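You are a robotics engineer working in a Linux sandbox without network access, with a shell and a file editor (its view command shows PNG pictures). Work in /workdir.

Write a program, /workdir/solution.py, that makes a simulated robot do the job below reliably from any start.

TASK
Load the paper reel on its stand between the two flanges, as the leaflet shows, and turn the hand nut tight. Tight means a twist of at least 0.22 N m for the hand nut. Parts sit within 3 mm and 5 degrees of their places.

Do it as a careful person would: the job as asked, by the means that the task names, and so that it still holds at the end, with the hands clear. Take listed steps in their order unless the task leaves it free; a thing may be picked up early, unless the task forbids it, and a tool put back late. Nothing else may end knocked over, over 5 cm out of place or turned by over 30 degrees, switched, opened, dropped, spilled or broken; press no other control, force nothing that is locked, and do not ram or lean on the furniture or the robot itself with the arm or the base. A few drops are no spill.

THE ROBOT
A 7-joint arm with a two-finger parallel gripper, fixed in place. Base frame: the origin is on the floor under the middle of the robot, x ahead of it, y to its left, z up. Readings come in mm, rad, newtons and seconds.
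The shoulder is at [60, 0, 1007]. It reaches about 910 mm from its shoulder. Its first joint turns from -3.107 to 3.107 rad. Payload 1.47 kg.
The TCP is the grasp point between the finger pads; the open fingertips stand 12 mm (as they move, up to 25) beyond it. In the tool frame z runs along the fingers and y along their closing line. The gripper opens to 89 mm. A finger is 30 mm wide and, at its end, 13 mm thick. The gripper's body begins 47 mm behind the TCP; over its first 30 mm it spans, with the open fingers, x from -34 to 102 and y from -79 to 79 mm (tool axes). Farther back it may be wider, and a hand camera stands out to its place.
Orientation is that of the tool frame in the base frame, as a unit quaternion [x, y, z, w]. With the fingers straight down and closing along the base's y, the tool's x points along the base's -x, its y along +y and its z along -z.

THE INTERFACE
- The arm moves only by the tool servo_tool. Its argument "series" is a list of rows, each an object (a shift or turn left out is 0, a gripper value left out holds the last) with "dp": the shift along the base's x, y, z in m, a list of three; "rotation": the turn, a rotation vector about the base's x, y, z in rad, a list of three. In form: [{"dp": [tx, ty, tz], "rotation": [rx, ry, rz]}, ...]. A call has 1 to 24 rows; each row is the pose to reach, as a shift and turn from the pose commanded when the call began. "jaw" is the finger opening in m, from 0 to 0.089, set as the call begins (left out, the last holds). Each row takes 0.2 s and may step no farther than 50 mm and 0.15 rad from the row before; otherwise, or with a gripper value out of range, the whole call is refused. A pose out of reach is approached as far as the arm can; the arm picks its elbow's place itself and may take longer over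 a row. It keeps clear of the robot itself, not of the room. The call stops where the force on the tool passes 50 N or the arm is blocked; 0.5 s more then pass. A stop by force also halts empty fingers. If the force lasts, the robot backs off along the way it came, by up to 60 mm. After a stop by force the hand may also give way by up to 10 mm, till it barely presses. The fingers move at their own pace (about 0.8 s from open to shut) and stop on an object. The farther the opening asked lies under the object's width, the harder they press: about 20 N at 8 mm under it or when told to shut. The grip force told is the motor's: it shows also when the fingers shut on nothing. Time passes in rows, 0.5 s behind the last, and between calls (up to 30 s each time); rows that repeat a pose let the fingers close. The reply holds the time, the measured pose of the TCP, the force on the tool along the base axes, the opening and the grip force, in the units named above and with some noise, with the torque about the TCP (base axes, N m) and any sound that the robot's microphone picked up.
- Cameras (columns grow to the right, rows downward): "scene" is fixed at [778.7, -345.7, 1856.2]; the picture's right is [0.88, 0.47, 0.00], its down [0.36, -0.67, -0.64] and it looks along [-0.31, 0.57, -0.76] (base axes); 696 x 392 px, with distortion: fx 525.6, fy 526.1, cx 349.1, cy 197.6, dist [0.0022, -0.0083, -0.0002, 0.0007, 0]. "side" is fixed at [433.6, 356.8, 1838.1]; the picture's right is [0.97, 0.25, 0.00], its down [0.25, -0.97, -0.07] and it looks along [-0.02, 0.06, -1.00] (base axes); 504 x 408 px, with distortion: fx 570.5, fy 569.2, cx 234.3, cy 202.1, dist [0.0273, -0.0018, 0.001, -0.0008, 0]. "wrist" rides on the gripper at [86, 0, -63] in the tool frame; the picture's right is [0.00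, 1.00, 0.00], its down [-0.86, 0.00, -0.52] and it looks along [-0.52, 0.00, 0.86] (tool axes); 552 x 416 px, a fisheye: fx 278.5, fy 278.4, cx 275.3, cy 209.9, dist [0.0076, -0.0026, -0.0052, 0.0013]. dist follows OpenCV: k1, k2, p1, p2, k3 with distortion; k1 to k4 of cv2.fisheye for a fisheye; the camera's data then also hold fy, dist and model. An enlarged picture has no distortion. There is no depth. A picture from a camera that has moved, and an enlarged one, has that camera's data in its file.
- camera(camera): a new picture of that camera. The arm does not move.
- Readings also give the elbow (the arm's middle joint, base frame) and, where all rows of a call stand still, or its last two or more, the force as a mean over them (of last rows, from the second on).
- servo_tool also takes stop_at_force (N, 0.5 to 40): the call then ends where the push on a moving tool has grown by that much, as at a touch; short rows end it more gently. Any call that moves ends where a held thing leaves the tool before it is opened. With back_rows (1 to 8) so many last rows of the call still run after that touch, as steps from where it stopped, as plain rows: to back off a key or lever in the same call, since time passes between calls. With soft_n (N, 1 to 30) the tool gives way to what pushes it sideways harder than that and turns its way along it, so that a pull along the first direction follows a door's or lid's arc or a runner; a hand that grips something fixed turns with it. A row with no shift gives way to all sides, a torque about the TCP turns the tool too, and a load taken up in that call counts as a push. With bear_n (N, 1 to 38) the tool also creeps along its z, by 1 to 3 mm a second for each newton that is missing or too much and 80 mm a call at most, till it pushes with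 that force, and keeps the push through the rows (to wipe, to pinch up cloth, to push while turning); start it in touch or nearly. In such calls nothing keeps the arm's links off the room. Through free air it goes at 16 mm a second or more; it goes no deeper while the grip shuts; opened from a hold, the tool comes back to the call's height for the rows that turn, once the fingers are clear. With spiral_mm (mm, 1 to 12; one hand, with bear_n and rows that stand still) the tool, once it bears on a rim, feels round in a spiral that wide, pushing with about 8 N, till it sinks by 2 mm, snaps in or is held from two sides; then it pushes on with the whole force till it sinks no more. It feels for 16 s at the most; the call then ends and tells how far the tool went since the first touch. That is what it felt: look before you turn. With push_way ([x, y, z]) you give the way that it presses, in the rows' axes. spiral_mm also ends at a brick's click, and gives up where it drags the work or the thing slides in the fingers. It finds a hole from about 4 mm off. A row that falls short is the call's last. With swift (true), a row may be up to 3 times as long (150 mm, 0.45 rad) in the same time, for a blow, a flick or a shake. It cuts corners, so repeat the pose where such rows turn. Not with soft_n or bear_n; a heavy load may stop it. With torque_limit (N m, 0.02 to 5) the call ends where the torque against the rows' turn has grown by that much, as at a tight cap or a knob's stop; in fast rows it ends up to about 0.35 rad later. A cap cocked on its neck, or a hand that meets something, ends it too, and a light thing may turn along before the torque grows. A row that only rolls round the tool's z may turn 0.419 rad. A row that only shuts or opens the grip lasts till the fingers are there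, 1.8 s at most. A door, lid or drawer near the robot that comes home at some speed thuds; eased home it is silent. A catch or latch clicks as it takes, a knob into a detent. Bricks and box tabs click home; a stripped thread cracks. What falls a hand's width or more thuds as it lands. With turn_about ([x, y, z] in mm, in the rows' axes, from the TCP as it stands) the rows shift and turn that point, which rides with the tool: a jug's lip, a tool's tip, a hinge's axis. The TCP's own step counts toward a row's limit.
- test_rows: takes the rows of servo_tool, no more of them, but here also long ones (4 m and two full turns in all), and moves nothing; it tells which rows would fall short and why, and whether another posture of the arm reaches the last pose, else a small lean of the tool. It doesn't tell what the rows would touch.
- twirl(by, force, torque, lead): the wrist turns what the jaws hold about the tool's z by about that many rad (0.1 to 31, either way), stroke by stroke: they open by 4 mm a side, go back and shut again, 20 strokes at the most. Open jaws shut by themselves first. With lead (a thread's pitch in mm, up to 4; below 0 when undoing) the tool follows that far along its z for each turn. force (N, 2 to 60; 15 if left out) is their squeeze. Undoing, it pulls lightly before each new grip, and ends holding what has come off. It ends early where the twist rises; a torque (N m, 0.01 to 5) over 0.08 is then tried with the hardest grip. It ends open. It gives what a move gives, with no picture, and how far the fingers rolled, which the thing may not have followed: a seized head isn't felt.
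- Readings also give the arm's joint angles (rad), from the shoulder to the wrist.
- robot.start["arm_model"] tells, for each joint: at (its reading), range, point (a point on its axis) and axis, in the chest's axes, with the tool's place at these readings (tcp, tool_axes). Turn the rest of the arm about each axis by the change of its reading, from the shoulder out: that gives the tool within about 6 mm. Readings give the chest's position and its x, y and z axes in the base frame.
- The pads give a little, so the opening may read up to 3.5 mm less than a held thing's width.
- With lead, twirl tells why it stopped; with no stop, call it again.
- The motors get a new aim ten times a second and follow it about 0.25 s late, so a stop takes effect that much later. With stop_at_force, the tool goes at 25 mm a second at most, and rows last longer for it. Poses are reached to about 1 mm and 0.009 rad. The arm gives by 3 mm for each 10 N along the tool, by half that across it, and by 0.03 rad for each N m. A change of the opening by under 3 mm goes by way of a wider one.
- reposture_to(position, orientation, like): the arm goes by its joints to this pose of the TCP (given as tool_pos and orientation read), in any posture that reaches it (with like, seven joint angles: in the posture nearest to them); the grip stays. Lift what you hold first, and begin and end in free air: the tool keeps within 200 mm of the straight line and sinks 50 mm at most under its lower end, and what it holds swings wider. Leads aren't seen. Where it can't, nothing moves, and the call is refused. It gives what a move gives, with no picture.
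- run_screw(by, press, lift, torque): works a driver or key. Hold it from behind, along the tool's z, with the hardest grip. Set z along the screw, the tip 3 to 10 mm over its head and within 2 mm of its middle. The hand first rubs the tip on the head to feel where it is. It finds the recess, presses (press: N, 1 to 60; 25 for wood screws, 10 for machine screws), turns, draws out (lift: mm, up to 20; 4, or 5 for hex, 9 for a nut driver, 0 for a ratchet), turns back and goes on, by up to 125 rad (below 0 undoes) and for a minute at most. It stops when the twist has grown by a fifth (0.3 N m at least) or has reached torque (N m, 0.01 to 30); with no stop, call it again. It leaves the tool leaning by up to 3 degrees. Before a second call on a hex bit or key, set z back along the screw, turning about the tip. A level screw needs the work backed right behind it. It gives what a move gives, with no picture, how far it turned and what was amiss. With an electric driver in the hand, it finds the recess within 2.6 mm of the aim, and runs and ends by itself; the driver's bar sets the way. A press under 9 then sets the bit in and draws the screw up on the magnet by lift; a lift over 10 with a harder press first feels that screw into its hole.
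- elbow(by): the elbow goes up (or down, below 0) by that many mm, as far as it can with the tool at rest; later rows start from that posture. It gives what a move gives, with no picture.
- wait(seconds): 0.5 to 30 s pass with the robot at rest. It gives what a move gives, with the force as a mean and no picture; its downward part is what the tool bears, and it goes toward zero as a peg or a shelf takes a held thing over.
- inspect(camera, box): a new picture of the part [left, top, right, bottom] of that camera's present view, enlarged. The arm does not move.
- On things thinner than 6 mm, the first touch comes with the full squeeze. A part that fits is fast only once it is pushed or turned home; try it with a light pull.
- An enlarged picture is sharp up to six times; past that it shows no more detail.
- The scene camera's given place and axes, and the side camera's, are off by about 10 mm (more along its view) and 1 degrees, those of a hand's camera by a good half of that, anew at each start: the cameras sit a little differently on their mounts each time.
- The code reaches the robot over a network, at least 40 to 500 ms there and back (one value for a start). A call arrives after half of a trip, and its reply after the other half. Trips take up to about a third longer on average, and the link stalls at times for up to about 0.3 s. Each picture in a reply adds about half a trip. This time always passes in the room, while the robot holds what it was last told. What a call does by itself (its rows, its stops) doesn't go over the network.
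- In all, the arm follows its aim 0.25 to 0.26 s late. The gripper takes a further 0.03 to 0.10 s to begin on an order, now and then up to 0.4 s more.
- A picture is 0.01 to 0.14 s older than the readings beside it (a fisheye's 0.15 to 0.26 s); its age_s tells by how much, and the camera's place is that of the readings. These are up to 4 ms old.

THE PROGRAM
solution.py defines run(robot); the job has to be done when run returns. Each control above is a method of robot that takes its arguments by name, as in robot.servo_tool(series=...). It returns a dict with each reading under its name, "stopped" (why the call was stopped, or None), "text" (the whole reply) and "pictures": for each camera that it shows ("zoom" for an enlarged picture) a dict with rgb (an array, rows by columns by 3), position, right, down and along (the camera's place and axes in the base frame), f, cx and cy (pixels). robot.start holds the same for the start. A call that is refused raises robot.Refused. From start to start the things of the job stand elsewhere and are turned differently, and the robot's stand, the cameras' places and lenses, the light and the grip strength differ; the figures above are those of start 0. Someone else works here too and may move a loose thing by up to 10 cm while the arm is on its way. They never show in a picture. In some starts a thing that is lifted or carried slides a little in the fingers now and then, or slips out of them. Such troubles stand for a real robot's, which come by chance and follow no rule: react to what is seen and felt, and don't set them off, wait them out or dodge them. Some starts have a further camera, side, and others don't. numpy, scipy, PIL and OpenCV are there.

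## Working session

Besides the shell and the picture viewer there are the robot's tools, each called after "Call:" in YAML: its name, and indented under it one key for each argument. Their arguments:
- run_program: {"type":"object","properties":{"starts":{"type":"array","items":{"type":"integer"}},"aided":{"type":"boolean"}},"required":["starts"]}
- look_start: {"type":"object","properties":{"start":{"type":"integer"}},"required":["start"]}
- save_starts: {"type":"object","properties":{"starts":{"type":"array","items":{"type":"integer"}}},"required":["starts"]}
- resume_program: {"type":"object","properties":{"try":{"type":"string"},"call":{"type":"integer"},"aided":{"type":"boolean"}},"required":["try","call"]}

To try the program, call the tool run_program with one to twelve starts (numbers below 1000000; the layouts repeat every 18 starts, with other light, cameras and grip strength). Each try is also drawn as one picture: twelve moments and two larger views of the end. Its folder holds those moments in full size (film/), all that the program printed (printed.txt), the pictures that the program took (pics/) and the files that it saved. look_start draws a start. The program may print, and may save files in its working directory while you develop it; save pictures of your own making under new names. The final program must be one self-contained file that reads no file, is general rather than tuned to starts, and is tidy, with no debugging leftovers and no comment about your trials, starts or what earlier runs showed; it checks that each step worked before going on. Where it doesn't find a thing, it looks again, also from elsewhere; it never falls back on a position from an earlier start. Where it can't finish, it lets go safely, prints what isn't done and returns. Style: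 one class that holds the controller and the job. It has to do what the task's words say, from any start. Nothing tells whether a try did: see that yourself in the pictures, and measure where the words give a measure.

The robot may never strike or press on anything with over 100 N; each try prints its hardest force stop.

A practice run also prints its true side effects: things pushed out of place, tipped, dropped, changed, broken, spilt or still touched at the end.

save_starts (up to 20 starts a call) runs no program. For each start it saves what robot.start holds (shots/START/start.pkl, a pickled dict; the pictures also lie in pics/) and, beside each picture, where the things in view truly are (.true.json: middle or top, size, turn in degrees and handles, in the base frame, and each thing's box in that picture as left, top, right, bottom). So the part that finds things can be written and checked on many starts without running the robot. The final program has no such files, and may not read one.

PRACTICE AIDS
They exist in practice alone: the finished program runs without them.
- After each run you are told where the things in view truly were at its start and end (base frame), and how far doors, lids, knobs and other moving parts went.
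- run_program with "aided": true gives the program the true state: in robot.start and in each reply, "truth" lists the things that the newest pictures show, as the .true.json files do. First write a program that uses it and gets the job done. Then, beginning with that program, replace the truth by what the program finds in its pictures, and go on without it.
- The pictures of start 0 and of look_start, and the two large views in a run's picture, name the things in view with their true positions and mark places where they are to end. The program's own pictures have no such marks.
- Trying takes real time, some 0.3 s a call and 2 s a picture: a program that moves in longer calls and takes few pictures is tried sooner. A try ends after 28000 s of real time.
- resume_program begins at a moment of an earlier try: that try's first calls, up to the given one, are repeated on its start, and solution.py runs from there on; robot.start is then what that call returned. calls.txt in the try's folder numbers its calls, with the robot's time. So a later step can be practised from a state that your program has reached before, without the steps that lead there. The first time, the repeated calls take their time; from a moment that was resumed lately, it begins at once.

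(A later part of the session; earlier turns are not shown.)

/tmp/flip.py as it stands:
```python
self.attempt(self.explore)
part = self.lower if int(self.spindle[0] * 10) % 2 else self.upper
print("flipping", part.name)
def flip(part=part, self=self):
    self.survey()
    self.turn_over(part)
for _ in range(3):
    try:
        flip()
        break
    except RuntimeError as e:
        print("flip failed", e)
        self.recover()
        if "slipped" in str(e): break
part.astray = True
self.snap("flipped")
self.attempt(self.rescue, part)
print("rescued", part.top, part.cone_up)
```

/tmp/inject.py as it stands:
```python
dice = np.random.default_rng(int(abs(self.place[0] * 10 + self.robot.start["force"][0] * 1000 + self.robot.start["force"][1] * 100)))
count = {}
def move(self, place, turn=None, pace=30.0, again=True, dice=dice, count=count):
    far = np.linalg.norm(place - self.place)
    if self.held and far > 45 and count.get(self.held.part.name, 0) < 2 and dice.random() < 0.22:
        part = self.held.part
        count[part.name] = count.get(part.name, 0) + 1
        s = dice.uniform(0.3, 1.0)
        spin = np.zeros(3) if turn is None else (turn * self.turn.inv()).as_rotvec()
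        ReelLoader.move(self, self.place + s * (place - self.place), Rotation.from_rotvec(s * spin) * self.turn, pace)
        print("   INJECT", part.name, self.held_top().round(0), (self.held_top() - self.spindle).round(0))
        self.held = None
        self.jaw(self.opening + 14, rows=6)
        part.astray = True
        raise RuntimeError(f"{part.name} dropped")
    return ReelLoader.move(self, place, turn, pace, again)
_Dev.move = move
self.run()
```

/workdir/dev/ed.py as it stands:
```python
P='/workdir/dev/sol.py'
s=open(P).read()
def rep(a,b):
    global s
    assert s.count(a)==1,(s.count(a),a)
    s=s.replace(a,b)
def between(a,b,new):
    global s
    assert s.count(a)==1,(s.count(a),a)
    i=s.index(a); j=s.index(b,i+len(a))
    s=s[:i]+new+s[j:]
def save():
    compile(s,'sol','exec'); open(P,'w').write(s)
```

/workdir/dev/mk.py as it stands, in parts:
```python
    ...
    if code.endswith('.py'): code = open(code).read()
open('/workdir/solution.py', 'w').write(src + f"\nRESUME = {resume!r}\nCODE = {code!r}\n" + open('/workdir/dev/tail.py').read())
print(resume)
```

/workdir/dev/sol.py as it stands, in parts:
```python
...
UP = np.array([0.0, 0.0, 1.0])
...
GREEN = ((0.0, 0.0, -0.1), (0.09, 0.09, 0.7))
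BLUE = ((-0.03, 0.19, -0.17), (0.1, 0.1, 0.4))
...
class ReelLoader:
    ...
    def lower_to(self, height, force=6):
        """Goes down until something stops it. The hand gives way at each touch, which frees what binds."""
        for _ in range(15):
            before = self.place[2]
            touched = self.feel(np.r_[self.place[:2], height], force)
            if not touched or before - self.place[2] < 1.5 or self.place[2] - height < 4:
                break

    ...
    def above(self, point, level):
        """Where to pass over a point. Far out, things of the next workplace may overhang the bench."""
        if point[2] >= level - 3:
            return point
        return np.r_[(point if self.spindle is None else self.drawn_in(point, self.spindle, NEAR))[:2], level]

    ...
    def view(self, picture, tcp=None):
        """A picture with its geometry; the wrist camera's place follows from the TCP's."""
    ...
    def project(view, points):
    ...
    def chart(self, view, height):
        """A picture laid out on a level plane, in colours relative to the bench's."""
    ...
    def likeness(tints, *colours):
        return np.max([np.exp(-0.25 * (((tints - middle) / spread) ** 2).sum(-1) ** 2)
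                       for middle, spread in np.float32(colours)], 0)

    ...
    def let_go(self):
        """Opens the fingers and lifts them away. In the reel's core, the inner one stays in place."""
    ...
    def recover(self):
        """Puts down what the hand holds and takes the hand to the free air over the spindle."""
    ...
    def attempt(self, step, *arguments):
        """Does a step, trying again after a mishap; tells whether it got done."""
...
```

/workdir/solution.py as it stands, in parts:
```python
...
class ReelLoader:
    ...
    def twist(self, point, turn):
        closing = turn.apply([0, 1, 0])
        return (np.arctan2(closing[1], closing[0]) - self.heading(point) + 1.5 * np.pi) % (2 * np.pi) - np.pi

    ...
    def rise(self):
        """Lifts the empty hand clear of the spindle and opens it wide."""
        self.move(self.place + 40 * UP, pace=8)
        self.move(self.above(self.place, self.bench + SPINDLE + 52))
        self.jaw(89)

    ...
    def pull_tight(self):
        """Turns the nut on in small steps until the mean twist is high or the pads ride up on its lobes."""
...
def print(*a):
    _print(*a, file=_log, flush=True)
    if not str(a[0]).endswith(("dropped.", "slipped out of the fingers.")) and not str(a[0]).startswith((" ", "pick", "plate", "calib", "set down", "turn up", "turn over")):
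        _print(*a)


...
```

View /workdir/runs/038_start351/film.png

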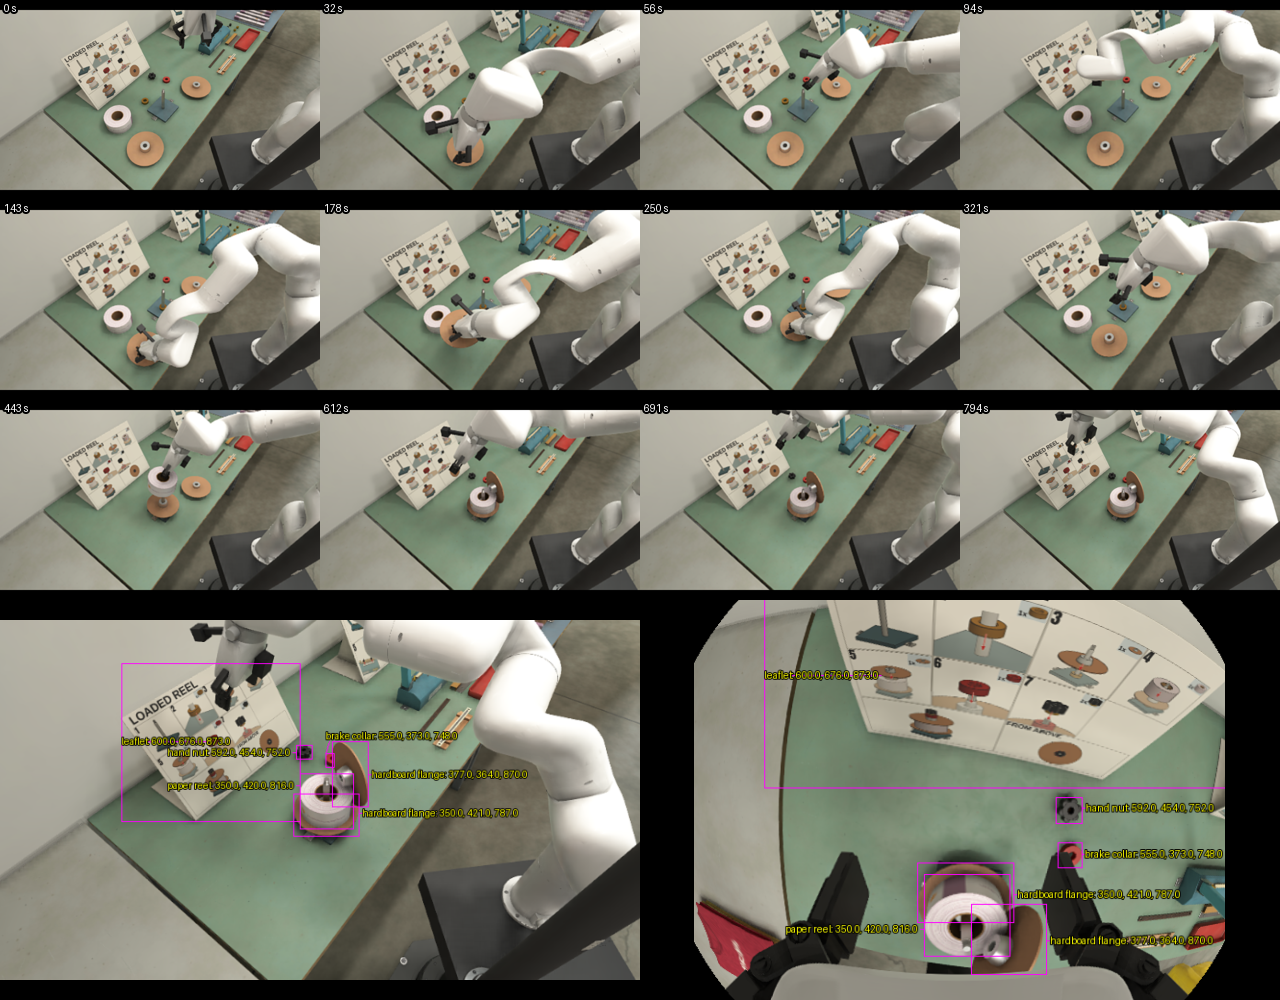

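```bash
cd /workdir; cp dev/sol.py dev/sol_v3.py; cp /tmp/inject.py /tmp/flip.py dev/; awk 'length>120 && !/# DEBUG/ {print FILENAME": "FNR": "length": "$0}' dev/sol.py; sed -n 14,68p dev/sol.py
```

```text
dev/sol.py: 44: 121: CONE_DOWN = dict(cone_up=False, solids=((82, 26), (20, 42)), edges=((82, 16), (20.1, 0), (-10, 0)), width=40, level=28.5)
dev/sol.py: 308: 123:             finger = np.array([(x, side * y, z) for x in (-17, 17) for y, z in ((41, 15), (60, 15), (34, -47), (80, -47))])
dev/sol.py: 515: 122:         self.plate_axes = min(sides, key=lambda axes: green[(np.abs(np.abs(offset @ axes) - [72, 0]) < 8).all(-1)].mean())
dev/sol.py: 590: 125:                 allowed &= np.linalg.norm(self.grid - other.top[:2], axis=-1) > (75 if is_alike and not other.loaded else 28)
dev/sol.py: 770: 121:         grips = [Record(tilt=tilt, twist=twist, side=side, level=part.level, inset=0, cost=0.4 * rank + 0.3 * twist ** 2)
dev/sol.py: 800: 124:                 good &= np.linalg.norm(places - other.top[:2], axis=1) > part.radius + other.radius + 30 + 30 * other.astray
dev/sol.py: 1122: 127:         top = least_squares(lambda point: np.ravel([np.cross(point - seen, seen - camera) for camera, seen in sights]), seat).x

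UP = np.array([0.0, 0.0, 1.0])
CAMERA = np.array([86.0, 0.0, -63.0])  # nominal place of the wrist camera in the tool frame
CELL = 3.0                             # size of a cell of the bench map
PLATE, SPINDLE = 12.0, 156.5           # top of the stand's plate and spindle over the bench
NEAR, ZONE = 290.0, 450.0              # from the spindle: where the hand may go high; where tall things may stand
SNUG, TIGHT = 0.3, 0.38                # N m for the hand nut; the job asks for 0.22
TILTS = (0.35, 0.2, 0.5, 0.0, 0.62, 0.73)  # the hand's tilts for shifting a part on the bench
LEANS = (-0.6, -0.45, -0.3, -0.15, 0.0, 0.3, 0.6, 0.85)  # and for turning a fallen part up

# Colours are (middle, spread) of log red/green, log blue/green and log brightness,
# each relative to the bench.
GREEN = ((0.0, 0.0, -0.1), (0.09, 0.09, 0.7))
BLUE = ((-0.03, 0.19, -0.17), (0.1, 0.1, 0.4))
TAN = ((0.39, -0.11, 0.1), (0.17, 0.13, 0.45))
BRONZE = ((0.4, -0.55, -0.25), (0.22, 0.3, 0.6))
GLINT = ((0.2, -0.25, 0.35), (0.2, 0.25, 0.4))
BRASS = ((0.37, -0.8, -0.55), (0.2, 0.35, 0.8))
WHITE = ((0.17, 0.17, 0.5), (0.13, 0.13, 0.35))
RED = ((1.0, 0.04, -0.35), (0.5, 0.25, 0.6))
BLACK = ((0.15, 0.12, -0.85), (0.16, 0.16, 0.55))
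DARK = ((0.12, 0.1, -1.5), (0.18, 0.18, 0.6))

# colours: of the upper face, which is a ring with the radii 'face'; shades: of the other sides
# body: radius and thickness of the coloured disc; solids: cylinders as (radius, height)
# edges: circles as (radius, depth under the top), a hole's radius below 0
# seat: height of the foot over the bench when loaded; gap: how far above it the hand must stop
# width, level, side: what the pads hold, how high over the foot and how far from the axis
# tilts: the hand's tilts that can thread the part, the best one first
CONE_UP = dict(cone_up=True, solids=((82, 20), (26, 42)), edges=((82, 22), (20.6, 0), (-10, 0)), width=50, level=20)
CONE_DOWN = dict(cone_up=False, solids=((82, 26), (20, 42)), edges=((82, 16), (20.1, 0), (-10, 0)), width=40, level=28.5)
FLANGE = dict(radius=82, height=42, colours=(TAN,), face=(35, 78), body=(82, 4))
PARTS = (
    dict(name="bush", radius=19, height=14, colours=(BRONZE, GLINT), face=(11, 17), shades=(BRASS,),
         body=(19, 14), solids=((19, 14),), edges=((18.5, 0), (-10, 0)),
         seat=12, width=38, level=1.5, tilts=(0.73,)),
    dict(name="lower flange", **FLANGE, **CONE_UP, seat=26, tilts=(0.73,)),
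    dict(name="reel", radius=64, height=60, colours=(WHITE,), face=(33, 60),
         body=(64, 60), solids=((64, 60),), edges=((64, 0), (-28.9, 0)),
         seat=46, gap=16, width=43, level=33, side=42.5, tilts=(0.35, 0.5, 0.2, 0.0)),
    dict(name="upper flange", **FLANGE, **CONE_DOWN, seat=84, tilts=(0.5, 0.35, 0.62, 0.2, 0.73, 0.0)),
    dict(name="brake collar", radius=21, height=16, colours=(RED,), face=(11, 19),
         body=(21, 16), solids=((21, 16),), edges=((20.5, 0), (-10, 0)),
         seat=126, width=42, level=1.5, tilts=(0.0, 0.2, 0.35, 0.5, 0.62, 0.73)),
    dict(name="hand nut", radius=23, height=24, colours=(BLACK,), face=(7, 17), shades=(DARK, BRASS),
         body=(21.5, 16), solids=((23, 24),), edges=((15.5, 0), (-6.6, 0)),
         seat=142, gap=9.5, width=44, level=2.5, tilts=(0.35, 0.2, 0.5, 0.62, 0.73, 0.0)),
)
DEFAULTS = dict(shades=(), gap=0, side=0, cone_up=False,
                top=None, axis=UP, shunned=(), missed=False, astray=False, loaded=False)
STAND = Record(colours=(BLUE,), face=(15, 70), radius=85)
TIP = Record(edges=((5.0, 0),), radius=5)
RIM = Record(edges=((82.0, 0),), radius=82)
```

```bash
cd /workdir; cat > /tmp/e9.py <<'E'
import sys,re; sys.path.insert(0,'/workdir/dev')
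import ed
from ed import rep, between, save
between('''CAMERA = np.array''','''# Colours are''','''CAMERA = np.array([86.0, 0.0, -63.0])  # nominal place of the wrist camera in the tool frame
CELL = 3.0                             # size of a cell of the bench map
PLATE, SPINDLE = 12.0, 156.5           # top of the stand's plate and spindle over the bench
NEAR = 290.0                           # the hand crosses the bench this near the spindle
ZONE = 450.0                           # unknown things farther than this from the spindle count as tall
SNUG, TIGHT = 0.3, 0.38                # N m for the hand nut; the job asks for 0.22

# The hand's tilts for shifting a part on the bench, and for turning a fallen one up.
TILTS = (0.35, 0.2, 0.5, 0.0, 0.62, 0.73)
LEANS = (-0.6, -0.45, -0.3, -0.15, 0.0, 0.3, 0.6, 0.85)

''')
between('''CONE_UP = dict''','''FLANGE = dict''','''CONE_UP = dict(cone_up=True, solids=((82, 20), (26, 42)), edges=((82, 22), (20.6, 0), (-10, 0)),
               width=50, level=20)
CONE_DOWN = dict(cone_up=False, solids=((82, 26), (20, 42)), edges=((82, 16), (20.1, 0), (-10, 0)),
                 width=40, level=28.5)
''')
rep('''DEFAULTS = dict(shades=(), gap=0, side=0, cone_up=False,
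                top=None, axis=UP, shunned=(), missed=False, astray=False, loaded=False)
''','''
# top, axis: where a part was last seen; astray: it may lie anywhere and any way up
DEFAULTS = dict(shades=(), gap=0, side=0, cone_up=False,
                top=None, axis=UP, shunned=(), missed=False, astray=False, loaded=False)
''')
rep('''    @staticmethod
    def tipped(axis):''','''    @staticmethod
    def apart(points, point):
        """Distances from a point as seen from above."""
        return np.linalg.norm(points[..., :2] - point[:2], axis=-1)

    @staticmethod
    def tipped(axis):''')
s=ed.s
s=re.sub(r'np\.linalg\.norm\(\(([\w.()]+) - ([\w.]+)\)\[:2\]\)',r'self.apart(\1, \2)',s)
s=re.sub(r'np\.linalg\.norm\(([\w.]+) - ([\w.]+)\[:2\], axis=-?1\)',r'self.apart(\1, \2)',s)
ed.s=s
rep("np.linalg.norm(self.grid - place, axis=-1)","self.apart(self.grid, place)")
rep('''        for side in (-1, 1):
            finger = np.array([(x, side * y, z) for x in (-17, 17) for y, z in ((41, 15), (60, 15), (34, -47), (80, -47))])
            corners = self.project(view, view.base + (view.told_turn * self.lens_turn.inv()).apply(finger))
            if view.on_hand:
                cv2.fillConvexPoly(tints, cv2.convexHull(np.int32(corners)), (99, 99, 99))
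''','''        finger = np.array([(x, y, z) for x in (-17, 17) for y, z in ((41, 15), (60, 15), (34, -47), (80, -47))])
        for side in (-1, 1) if view.on_hand else ():
            corners = view.base + (view.told_turn * self.lens_turn.inv()).apply(finger * [1, side, 1])
            cv2.fillConvexPoly(tints, cv2.convexHull(np.int32(self.project(view, corners))), (99, 99, 99))
''')
between('''    def map_bench(self, views):''','''        for part in self.parts:
            free |=''','''    def find_plate_axes(self, view, green):
        """The axes of the stand's square plate. Its two clips, which hide the bench, lie on the first."""
        offset, away = self.grid - self.spindle[:2], self.apart(self.grid, self.spindle)
        blue = self.likeness(self.chart(view, self.bench + PLATE), BLUE) * ((away > 64) & (away < 86))
        corner = np.angle((blue * np.exp(4j * np.arctan2(offset[..., 1], offset[..., 0]))).sum()) / 4
        sides = [Rotation.from_rotvec((corner + angle) * UP).as_matrix()[:2, :2] for angle in (np.pi / 4, -np.pi / 4)]
        return min(sides, key=lambda axes: green[(np.abs(np.abs(offset @ axes) - [72, 0]) < 8).all(-1)].mean())

    def map_bench(self, views):
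        """Maps the free bench. Unknown things count as rising from their foot as the leaflet does."""
        green = np.any([self.likeness(self.chart(view, self.bench), GREEN) > 0.5 for view in views], 0)
        self.plate_axes = self.find_plate_axes(views[-1], green)
        away = self.apart(self.grid, self.spindle)
        free = green | (away < 100)
''')
rep('''        grips = [Record(tilt=tilt, twist=twist, side=side, level=part.level, inset=0, cost=0.4 * rank + 0.3 * twist ** 2)
''','''        grips = [Record(tilt=tilt, twist=twist, side=side, level=part.level, inset=0,
                        cost=0.4 * rank + 0.3 * twist ** 2)
''')
rep('''            sights.append((camera, found.top))
        top = least_squares(lambda point: np.ravel([np.cross(point - seen, seen - camera) for camera, seen in sights]), seat).x
''','''            sights.append((found.top, found.top - camera))
        top = least_squares(lambda point: np.ravel([np.cross(point - seen, ray) for seen, ray in sights]), seat).x
''')
rep('''        self.held = None
        self.lens =''','''        self.plate_axes = self.clutter = self.room = self.held = None
        self.lens =''')
between('''    def attempt(self, step''','''        undone = ''','''    def attempt(self, step, *arguments):
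        """Does a step, trying again after a mishap; tells whether it got done."""
        mishaps = (RuntimeError, ValueError, self.robot.Refused)
        for _ in range(8):
            try:
                if not self.held:
                    step(*arguments)
                    return True
            except mishaps as mishap:
                print(f"Mishap: {mishap}.")
                print("      ", self.place, self.reading["force"], self.opening, self.reading["stopped"])  # DEBUG
            try:
                self.recover()
            except mishaps as mishap:
                print(f"Mishap while clearing the hand: {mishap}.")
        with suppress(*mishaps):
            if self.held:
                self.lower_to(self.bench, 4)
                self.let_go()
        return False

    def run(self):
        if self.attempt(self.explore):
            for part in self.parts:
                if not self.attempt(self.load, part):
                    break
''')
save()
E
python3 /tmp/e9.py; grep -n "self.apart" dev/sol.py | cut -c1-140; awk 'length>120 && !/# DEBUG/ {print FILENAME": "FNR": "length": "$0}' dev/sol.py
cat > dev/final.py <<'E'
import re
src = open('/workdir/dev/sol.py').read()
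src = re.sub(r'            value = (np.mean\(\[self.fit\(view, Record\(\*\*shape\).*)\n.*# DEBUG\n            return value\n', r'            return \1\n', src)
src = "".join(l for l in src.splitlines(True) if '# DEBUG' not in l)
compile(src, 'solution', 'exec')
open('/workdir/solution.py', 'w').write(src)
print(len(src.splitlines()), 'lines')
E
python3 dev/final.py; grep -n "print(\|imwrite\|open(" solution.py
```

```text
308:        away = self.apart(self.grid, self.shoulder)
363:            score[self.apart(self.grid, place) < 1.5 * thing.radius] = 0
520:        offset, away = self.grid - self.spindle[:2], self.apart(self.grid, self.spindle)
530:        away = self.apart(self.grid, self.spindle)
533:            free |= self.apart(self.grid, part.top) < part.radius + 6 + 0.3 * part.height
561:        if part.top is not None and any(self.apart(place, part.top) < 9 for place in places):
565:            if self.apart(guess, self.spindle) < 40:
605:                allowed &= self.apart(self.grid, other.top) > (75 if is_alike and not other.loaded else 28)
606:        over_stand = self.apart(self.grid, self.spindle) < 100
720:        return self.apart(top, self.spindle) < 6
760:        out = self.apart(tall, self.spindle).max(initial=0)
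813:        good &= self.apart(places, self.spindle) > 82 + max(part.radius + 15, 70)
816:                good &= self.apart(places, other.top) > part.radius + other.radius + 30 + 30 * other.astray
818:        far = np.maximum(self.apart(places, self.shoulder) - 480, 0) * part.astray
819:        far += np.maximum(self.apart(places, self.spindle) - NEAR, 0)
820:        order = np.argsort(self.apart(places, part.top) + 2 * far)
825:        if part is self.reel and self.apart(top, self.spindle) < 82 + part.radius + 6:
982:            gap = self.apart(part.top, hemmed.top) - part.radius - hemmed.radius
1140:        return self.apart(top, seat) < 3 and abs(top[2] - seat[2]) < 3
1221 lines
1200:                print(f"Mishap: {mishap}.")
1204:                print(f"Mishap while clearing the hand: {mishap}.")
1217:        print("Not done: " + ", ".join(undone) + "." if undone else "The reel is loaded and the hand nut is tight.")
```

Call:
run_program:
  starts: [400,401,402,403,404,405,406,407,408,409,410,411]

```text
start 400: the program ran to its end; ended at 659 s after 363 calls; force stops 0; side effects: none; picture: runs/039_start400/film.png
truly, at the start (base frame, mm): bronze bush middle [390.0, 554.0, 747.0], turned -41.0 degrees; hardboard flange middle [111.0, 578.0, 761.0], turned 39.0 degrees; paper reel middle [275.0, 688.0, 770.0], turned -55.0 degrees; hardboard flange middle [360.0, 316.0, 761.0], turned -20.0 degrees; brake collar middle [458.0, 512.0, 748.0], turned 179.0 degrees; hand nut middle [561.0, 348.0, 752.0], turned 119.0 degrees
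truly, at the end (base frame, mm): bronze bush middle [279.0, 492.0, 759.0], turned -34.0 degrees; hardboard flange middle [279.0, 491.0, 787.0], turned 29.0 degrees; paper reel middle [280.0, 491.0, 816.0], turned -64.0 degrees; hardboard flange middle [279.0, 492.0, 845.0], turned -9.0 degrees; brake collar middle [279.0, 492.0, 874.0], turned -167.0 degrees; hand nut middle [279.0, 492.0, 894.0], turned 129.0 degrees; leaflet middle [497.0, 780.0, 873.0], turned -41.0 degrees
Mishap: the bush slipped out of the fingers.
Mishap: the lower flange slipped out of the fingers.
The reel is loaded and the hand nut is tight.

start 401: the program ran to its end; ended at 671 s after 321 calls; force stops 0; side effects: none; picture: runs/039_start401/film.png
truly, at the start (base frame, mm): bronze bush middle [385.0, 582.0, 747.0], turned -113.0 degrees; hardboard flange middle [125.0, 580.0, 761.0], turned -43.0 degrees; paper reel middle [302.0, 710.0, 770.0], turned -65.0 degrees; hardboard flange middle [401.0, 325.0, 761.0], turned -50.0 degrees; brake collar middle [481.0, 456.0, 748.0], turned -84.0 degrees; hand nut middle [611.0, 448.0, 752.0], turned -44.0 degrees
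truly, at the end (base frame, mm): bronze bush middle [350.0, 492.0, 759.0], turned -130.0 degrees; hardboard flange middle [350.0, 492.0, 787.0], turned -78.0 degrees; paper reel middle [349.0, 491.0, 816.0], turned -77.0 degrees; hardboard flange middle [350.0, 492.0, 845.0], turned -38.0 degrees; brake collar middle [349.0, 492.0, 874.0], turned -119.0 degrees; hand nut middle [350.0, 492.0, 894.0], turned -50.0 degrees; leaflet middle [649.0, 685.0, 873.0], turned -43.0 degrees
Mishap: the bush slipped out of the fingers.
The reel is loaded and the hand nut is tight.

start 402: the program ran to its end; ended at 590 s after 276 calls; force stops 0; side effects: none; picture: runs/039_start402/film.png
truly, at the start (base frame, mm): bronze bush middle [608.0, 434.0, 747.0], turned -47.0 degrees; hardboard flange middle [57.0, 595.0, 761.0], turned -46.0 degrees; paper reel middle [227.0, 736.0, 770.0], turned -72.0 degrees; hardboard flange middle [366.0, 394.0, 761.0], turned -60.0 degrees; brake collar middle [324.0, 647.0, 748.0], turned 73.0 degrees; hand nut middle [474.0, 492.0, 752.0], turned 156.0 degrees
truly, at the end (base frame, mm): bronze bush middle [279.0, 492.0, 759.0], turned 51.0 degrees; hardboard flange middle [279.0, 492.0, 787.0], turned -80.0 degrees; paper reel middle [278.0, 492.0, 816.0], turned -95.0 degrees; hardboard flange middle [279.0, 492.0, 845.0], turned -81.0 degrees; brake collar middle [280.0, 492.0, 874.0], turned 91.0 degrees; hand nut middle [279.0, 491.0, 894.0], turned 150.0 degrees; leaflet middle [593.0, 650.0, 873.0], turned -45.0 degrees
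Mishap: the brake collar is no longer where it was seen.
The reel is loaded and the hand nut is tight.

start 403: the program ran to its end; ended at 571 s after 277 calls; force stops 0; side effects: none; picture: runs/039_start403/film.png
truly, at the start (base frame, mm): bronze bush middle [208.0, 412.0, 747.0], turned -56.0 degrees; hardboard flange middle [95.0, 566.0, 761.0], turned -48.0 degrees; paper reel middle [339.0, 611.0, 770.0], turned 145.0 degrees; hardboard flange middle [452.0, 340.0, 761.0], turned -81.0 degrees; brake collar middle [477.0, 557.0, 748.0], turned -176.0 degrees; hand nut middle [642.0, 406.0, 752.0], turned 130.0 degrees
truly, at the end (base frame, mm): bronze bush middle [315.0, 456.0, 759.0], turned -69.0 degrees; hardboard flange middle [314.0, 456.0, 787.0], turned -77.0 degrees; paper reel middle [313.0, 457.0, 816.0], turned 125.0 degrees; hardboard flange middle [314.0, 457.0, 845.0], turned -68.0 degrees; brake collar middle [314.0, 456.0, 874.0], turned -168.0 degrees; hand nut middle [314.0, 456.0, 894.0], turned 132.0 degrees; leaflet middle [605.0, 696.0, 873.0], turned -43.0 degrees
Mishap: the reel is no longer where it was seen.
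The reel is loaded and the hand nut is tight.

start 404: the program ran to its end; ended at 540 s after 249 calls; force stops 0; side effects: none; picture: runs/039_start404/film.png
truly, at the start (base frame, mm): bronze bush middle [683.0, 255.0, 747.0], turned -96.0 degrees; hardboard flange middle [194.0, 509.0, 761.0], turned 72.0 degrees; paper reel middle [330.0, 664.0, 770.0], turned -39.0 degrees; hardboard flange middle [360.0, 304.0, 761.0], turned -36.0 degrees; brake collar middle [478.0, 385.0, 748.0], turned 66.0 degrees; hand nut middle [530.0, 522.0, 752.0], turned 112.0 degrees
truly, at the end (base frame, mm): bronze bush middle [350.0, 420.0, 759.0], turned 7.0 degrees; hardboard flange middle [350.0, 421.0, 787.0], turned 48.0 degrees; paper reel middle [351.0, 420.0, 816.0], turned -54.0 degrees; hardboard flange middle [350.0, 421.0, 845.0], turned -49.0 degrees; brake collar middle [350.0, 421.0, 874.0], turned 21.0 degrees; hand nut middle [350.0, 421.0, 894.0], turned 92.0 degrees; leaflet middle [645.0, 639.0, 873.0], turned -48.0 degrees
The reel is loaded and the hand nut is tight.

start 405: the program ran to its end; ended at 620 s after 259 calls; force stops 0; side effects: none; picture: runs/039_start405/film.png
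truly, at the start (base frame, mm): bronze bush middle [412.0, 510.0, 747.0], turned 128.0 degrees; hardboard flange middle [138.0, 529.0, 761.0], turned -37.0 degrees; paper reel middle [298.0, 647.0, 770.0], turned 165.0 degrees; hardboard flange middle [467.0, 218.0, 761.0], turned -75.0 degrees; brake collar middle [555.0, 373.0, 748.0], turned 54.0 degrees; hand nut middle [592.0, 454.0, 752.0], turned -24.0 degrees
truly, at the end (base frame, mm): bronze bush middle [351.0, 421.0, 759.0], turned 108.0 degrees; hardboard flange middle [350.0, 421.0, 787.0], turned -67.0 degrees; paper reel middle [349.0, 421.0, 816.0], turned 145.0 degrees; hardboard flange middle [349.0, 421.0, 845.0], turned -51.0 degrees; brake collar middle [350.0, 421.0, 874.0], turned 72.0 degrees; hand nut middle [350.0, 421.0, 894.0], turned -34.0 degrees; leaflet middle [600.0, 676.0, 873.0], turned -45.0 degrees
The reel is loaded and the hand nut is tight.

start 406: the program ran to its end; ended at 618 s after 266 calls; force stops 0; side effects: none; picture: runs/039_start406/film.png
truly, at the start (base frame, mm): bronze bush middle [454.0, 520.0, 747.0], turned 69.0 degrees; hardboard flange middle [91.0, 611.0, 761.0], turned 104.0 degrees; paper reel middle [241.0, 757.0, 770.0], turned -43.0 degrees; hardboard flange middle [350.0, 354.0, 761.0], turned -74.0 degrees; brake collar middle [387.0, 569.0, 748.0], turned -154.0 degrees; hand nut middle [583.0, 315.0, 752.0], turned 159.0 degrees
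truly, at the end (base frame, mm): bronze bush middle [279.0, 491.0, 759.0], turned 73.0 degrees; hardboard flange middle [279.0, 491.0, 787.0], turned 77.0 degrees; paper reel middle [278.0, 492.0, 816.0], turned -38.0 degrees; hardboard flange middle [280.0, 492.0, 845.0], turned -70.0 degrees; brake collar middle [279.0, 492.0, 874.0], turned 154.0 degrees; hand nut middle [279.0, 492.0, 894.0], turned 166.0 degrees; leaflet middle [514.0, 770.0, 873.0], turned -49.0 degrees
Mishap: the bush is no longer where it was seen.
The reel is loaded and the hand nut is tight.

start 407: the program ran to its end; ended at 649 s after 334 calls; force stops 0; side effects: none; picture: runs/039_start407/film.png
truly, at the start (base frame, mm): bronze bush middle [359.0, 456.0, 747.0], turned -105.0 degrees; hardboard flange middle [74.0, 554.0, 761.0], turned 147.0 degrees; paper reel middle [258.0, 628.0, 770.0], turned 49.0 degrees; hardboard flange middle [422.0, 237.0, 761.0], turned -59.0 degrees; brake collar middle [485.0, 379.0, 748.0], turned 124.0 degrees; hand nut middle [587.0, 381.0, 752.0], turned -96.0 degrees
truly, at the end (base frame, mm): bronze bush middle [279.0, 421.0, 759.0], turned -87.0 degrees; hardboard flange middle [280.0, 421.0, 787.0], turned 123.0 degrees; paper reel middle [280.0, 420.0, 816.0], turned 35.0 degrees; hardboard flange middle [280.0, 421.0, 845.0], turned -18.0 degrees; brake collar middle [280.0, 421.0, 874.0], turned 145.0 degrees; hand nut middle [279.0, 421.0, 894.0], turned -92.0 degrees; leaflet middle [520.0, 675.0, 873.0], turned -48.0 degrees
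Mishap: the lower flange slipped out of the fingers.
Mishap: the lower flange slipped out of the fingers.
The reel is loaded and the hand nut is tight.

start 408: the program ran to its end; ended at 720 s after 360 calls; force stops 0; side effects: none; picture: runs/039_start408/film.png
truly, at the start (base frame, mm): bronze bush middle [701.0, -77.0, 747.0], turned 175.0 degrees; hardboard flange middle [467.0, 188.0, 761.0], turned 9.0 degrees; paper reel middle [653.0, 172.0, 770.0], turned 99.0 degrees; hardboard flange middle [501.0, -176.0, 761.0], turned -112.0 degrees; brake collar middle [630.0, -18.0, 748.0], turned 62.0 degrees; hand nut middle [719.0, -304.0, 752.0], turned -58.0 degrees
truly, at the end (base frame, mm): bronze bush middle [545.0, 0.0, 759.0], turned 168.0 degrees; hardboard flange middle [545.0, 0.0, 787.0], turned -20.0 degrees; paper reel middle [545.0, -1.0, 816.0], turned 83.0 degrees; hardboard flange middle [545.0, -1.0, 845.0], turned -91.0 degrees; brake collar middle [545.0, -1.0, 874.0], turned 65.0 degrees; hand nut middle [545.0, 0.0, 894.0], turned -61.0 degrees
Mishap: the bush slipped out of the fingers.
The reel is loaded and the hand nut is tight.

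start 409: the program ran to its end; ended at 618 s after 250 calls; force stops 0; side effects: none; picture: runs/039_start409/film.png
truly, at the start (base frame, mm): bronze bush middle [655.0, 337.0, 747.0], turned -137.0 degrees; hardboard flange middle [178.0, 582.0, 761.0], turned 138.0 degrees; paper reel middle [326.0, 718.0, 770.0], turned 21.0 degrees; hardboard flange middle [378.0, 428.0, 761.0], turned -28.0 degrees; brake collar middle [438.0, 579.0, 748.0], turned 155.0 degrees; hand nut middle [599.0, 442.0, 752.0], turned 113.0 degrees
truly, at the end (base frame, mm): bronze bush middle [314.0, 527.0, 759.0], turned -36.0 degrees; hardboard flange middle [315.0, 526.0, 787.0], turned 133.0 degrees; paper reel middle [316.0, 526.0, 816.0], turned 26.0 degrees; hardboard flange middle [315.0, 527.0, 845.0], turned -57.0 degrees; brake collar middle [315.0, 527.0, 874.0], turned 117.0 degrees; hand nut middle [315.0, 527.0, 894.0], turned 113.0 degrees; leaflet middle [561.0, 788.0, 873.0], turned -46.0 degrees
The reel is loaded and the hand nut is tight.

start 410: the program ran to its end; ended at 520 s after 252 calls; force stops 0; side effects: none; picture: runs/039_start410/film.png
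truly, at the start (base frame, mm): bronze bush middle [314.0, 304.0, 747.0], turned 29.0 degrees; hardboard flange middle [268.0, 469.0, 761.0], turned 138.0 degrees; paper reel middle [382.0, 600.0, 770.0], turned 39.0 degrees; hardboard flange middle [481.0, 242.0, 761.0], turned -56.0 degrees; brake collar middle [605.0, 358.0, 748.0], turned 104.0 degrees; hand nut middle [623.0, 458.0, 752.0], turned 138.0 degrees
truly, at the end (base frame, mm): bronze bush middle [420.0, 421.0, 759.0], turned 25.0 degrees; hardboard flange middle [421.0, 421.0, 787.0], turned 118.0 degrees; paper reel middle [421.0, 420.0, 816.0], turned 24.0 degrees; hardboard flange middle [421.0, 421.0, 845.0], turned -47.0 degrees; brake collar middle [420.0, 421.0, 874.0], turned 120.0 degrees; hand nut middle [421.0, 421.0, 894.0], turned 126.0 degrees
The reel is loaded and the hand nut is tight.

start 411: the program ran to its end; ended at 593 s after 274 calls; force stops 0; side effects: none; picture: runs/039_start411/film.png
truly, at the start (base frame, mm): bronze bush middle [635.0, 424.0, 747.0], turned 36.0 degrees; hardboard flange middle [168.0, 430.0, 761.0], turned 48.0 degrees; paper reel middle [242.0, 660.0, 770.0], turned 106.0 degrees; hardboard flange middle [391.0, 308.0, 761.0], turned -44.0 degrees; brake collar middle [594.0, 287.0, 748.0], turned -1.0 degrees; hand nut middle [519.0, 361.0, 752.0], turned 115.0 degrees
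truly, at the end (base frame, mm): bronze bush middle [279.0, 420.0, 759.0], turned 53.0 degrees; hardboard flange middle [279.0, 421.0, 787.0], turned 19.0 degrees; paper reel middle [279.0, 421.0, 816.0], turned 67.0 degrees; hardboard flange middle [279.0, 421.0, 845.0], turned -24.0 degrees; brake collar middle [280.0, 421.0, 874.0], turned 55.0 degrees; hand nut middle [279.0, 421.0, 894.0], turned 107.0 degrees; leaflet middle [491.0, 700.0, 873.0], turned -44.0 degrees
Mishap: the brake collar is no longer where it was seen.
The reel is loaded and the hand nut is tight.
```

```bash
cd /workdir; cp solution.py dev/final_039.py; ls runs/039_start400 | head; tail -22 runs/039_start400/calls.txt | cut -c1-220
```

```text
calls.txt
film
film.png
pics
printed.txt
solution.py
342 479.5 s servo_tool
343 545.6 s twirl
344 609.2 s twirl
345 634.0 s twirl
346 635.2 s servo_tool
347 638.4 s servo_tool
348 641.5 s servo_tool
349 643.7 s servo_tool
350 644.4 s servo_tool
351 645.2 s servo_tool
352 646.0 s servo_tool
353 646.7 s servo_tool
354 647.5 s servo_tool
355 648.3 s servo_tool
356 650.0 s servo_tool
357 652.0 s servo_tool
358 652.9 s servo_tool
359 654.7 s servo_tool
360 656.7 s servo_tool
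361 656.7 s inspect
362 658.8 s servo_tool
363 658.9 s inspect
```

View /workdir/runs/039_start400/film.png

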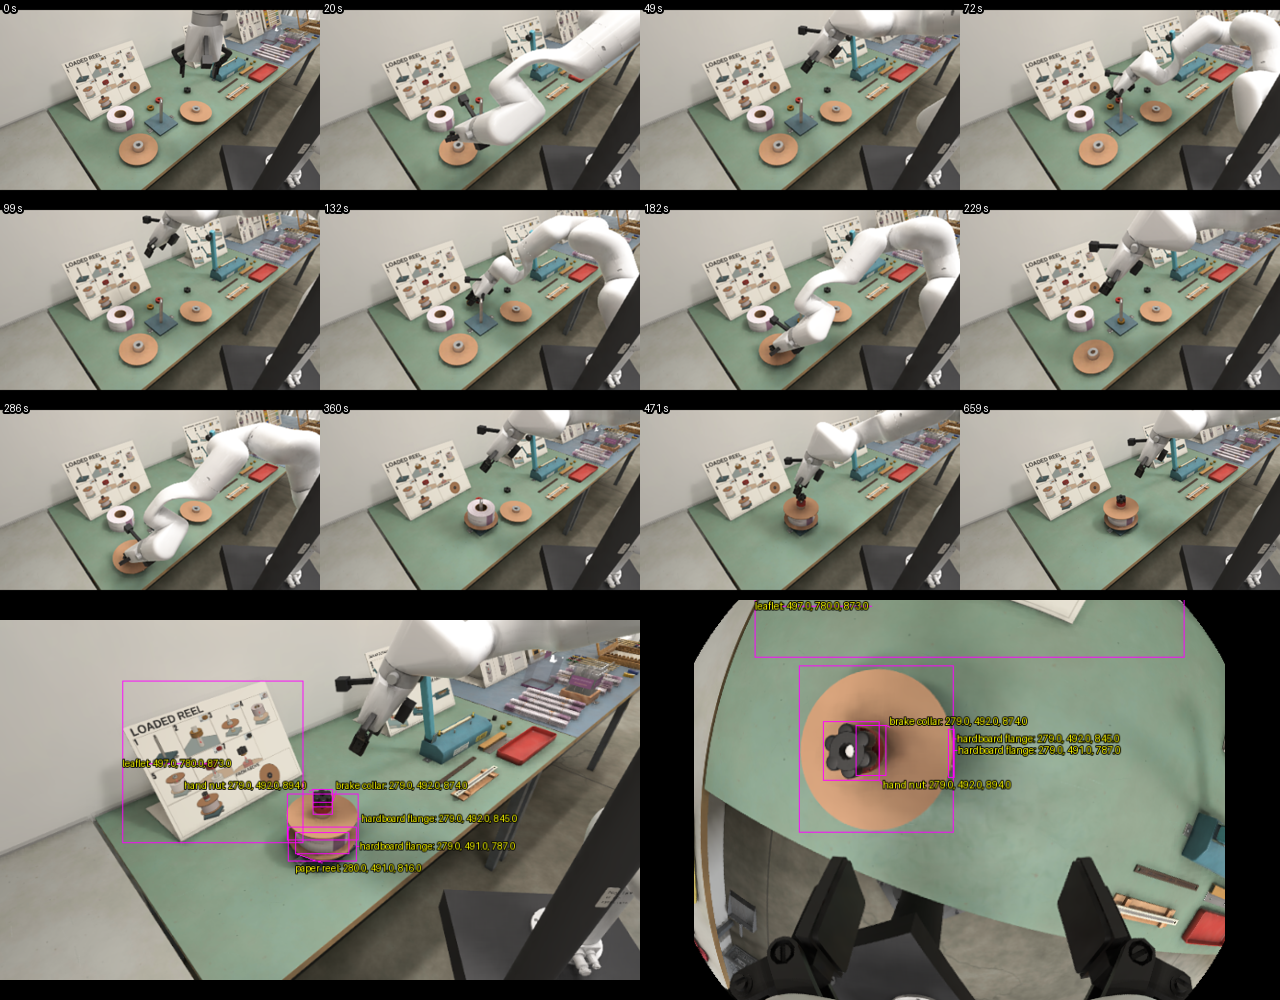

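```bash
cd /workdir; cat > /tmp/e10.py <<'E'
import sys,re; sys.path.insert(0,'/workdir/dev')
import ed
from ed import rep, between, save
rep('''            if self.reading["stopped"] and self.pull_tight():
                return self.rise()
''','''            torque = self.pull_tight() if self.reading["stopped"] else 0
            if torque >= SNUG:
                print(f"The hand nut holds a twist of {torque:.2f} N m.")
                self.rise()
                return
''')
rep('''"""Turns the nut on in small steps until the mean twist is high or the pads ride up on its lobes."""''',
'''"""Turns the nut on in small steps until the twist is high or the pads ride up on its lobes; gives the twist."""''')
rep('''        return np.mean(twists[-4:]) >= SNUG
''','''        return np.mean(twists[-4:])
''')
ed.s=ed.s.replace('"""Turns the nut on in small steps until the twist is high or the pads ride up on its lobes; gives the twist."""','"""Turns the nut in small steps until it is tight or the pads ride up on its lobes; gives the twist."""')
save()
E
python3 /tmp/e10.py; python3 dev/final.py; awk 'length>120' solution.py
```

```text
1224 lines
```

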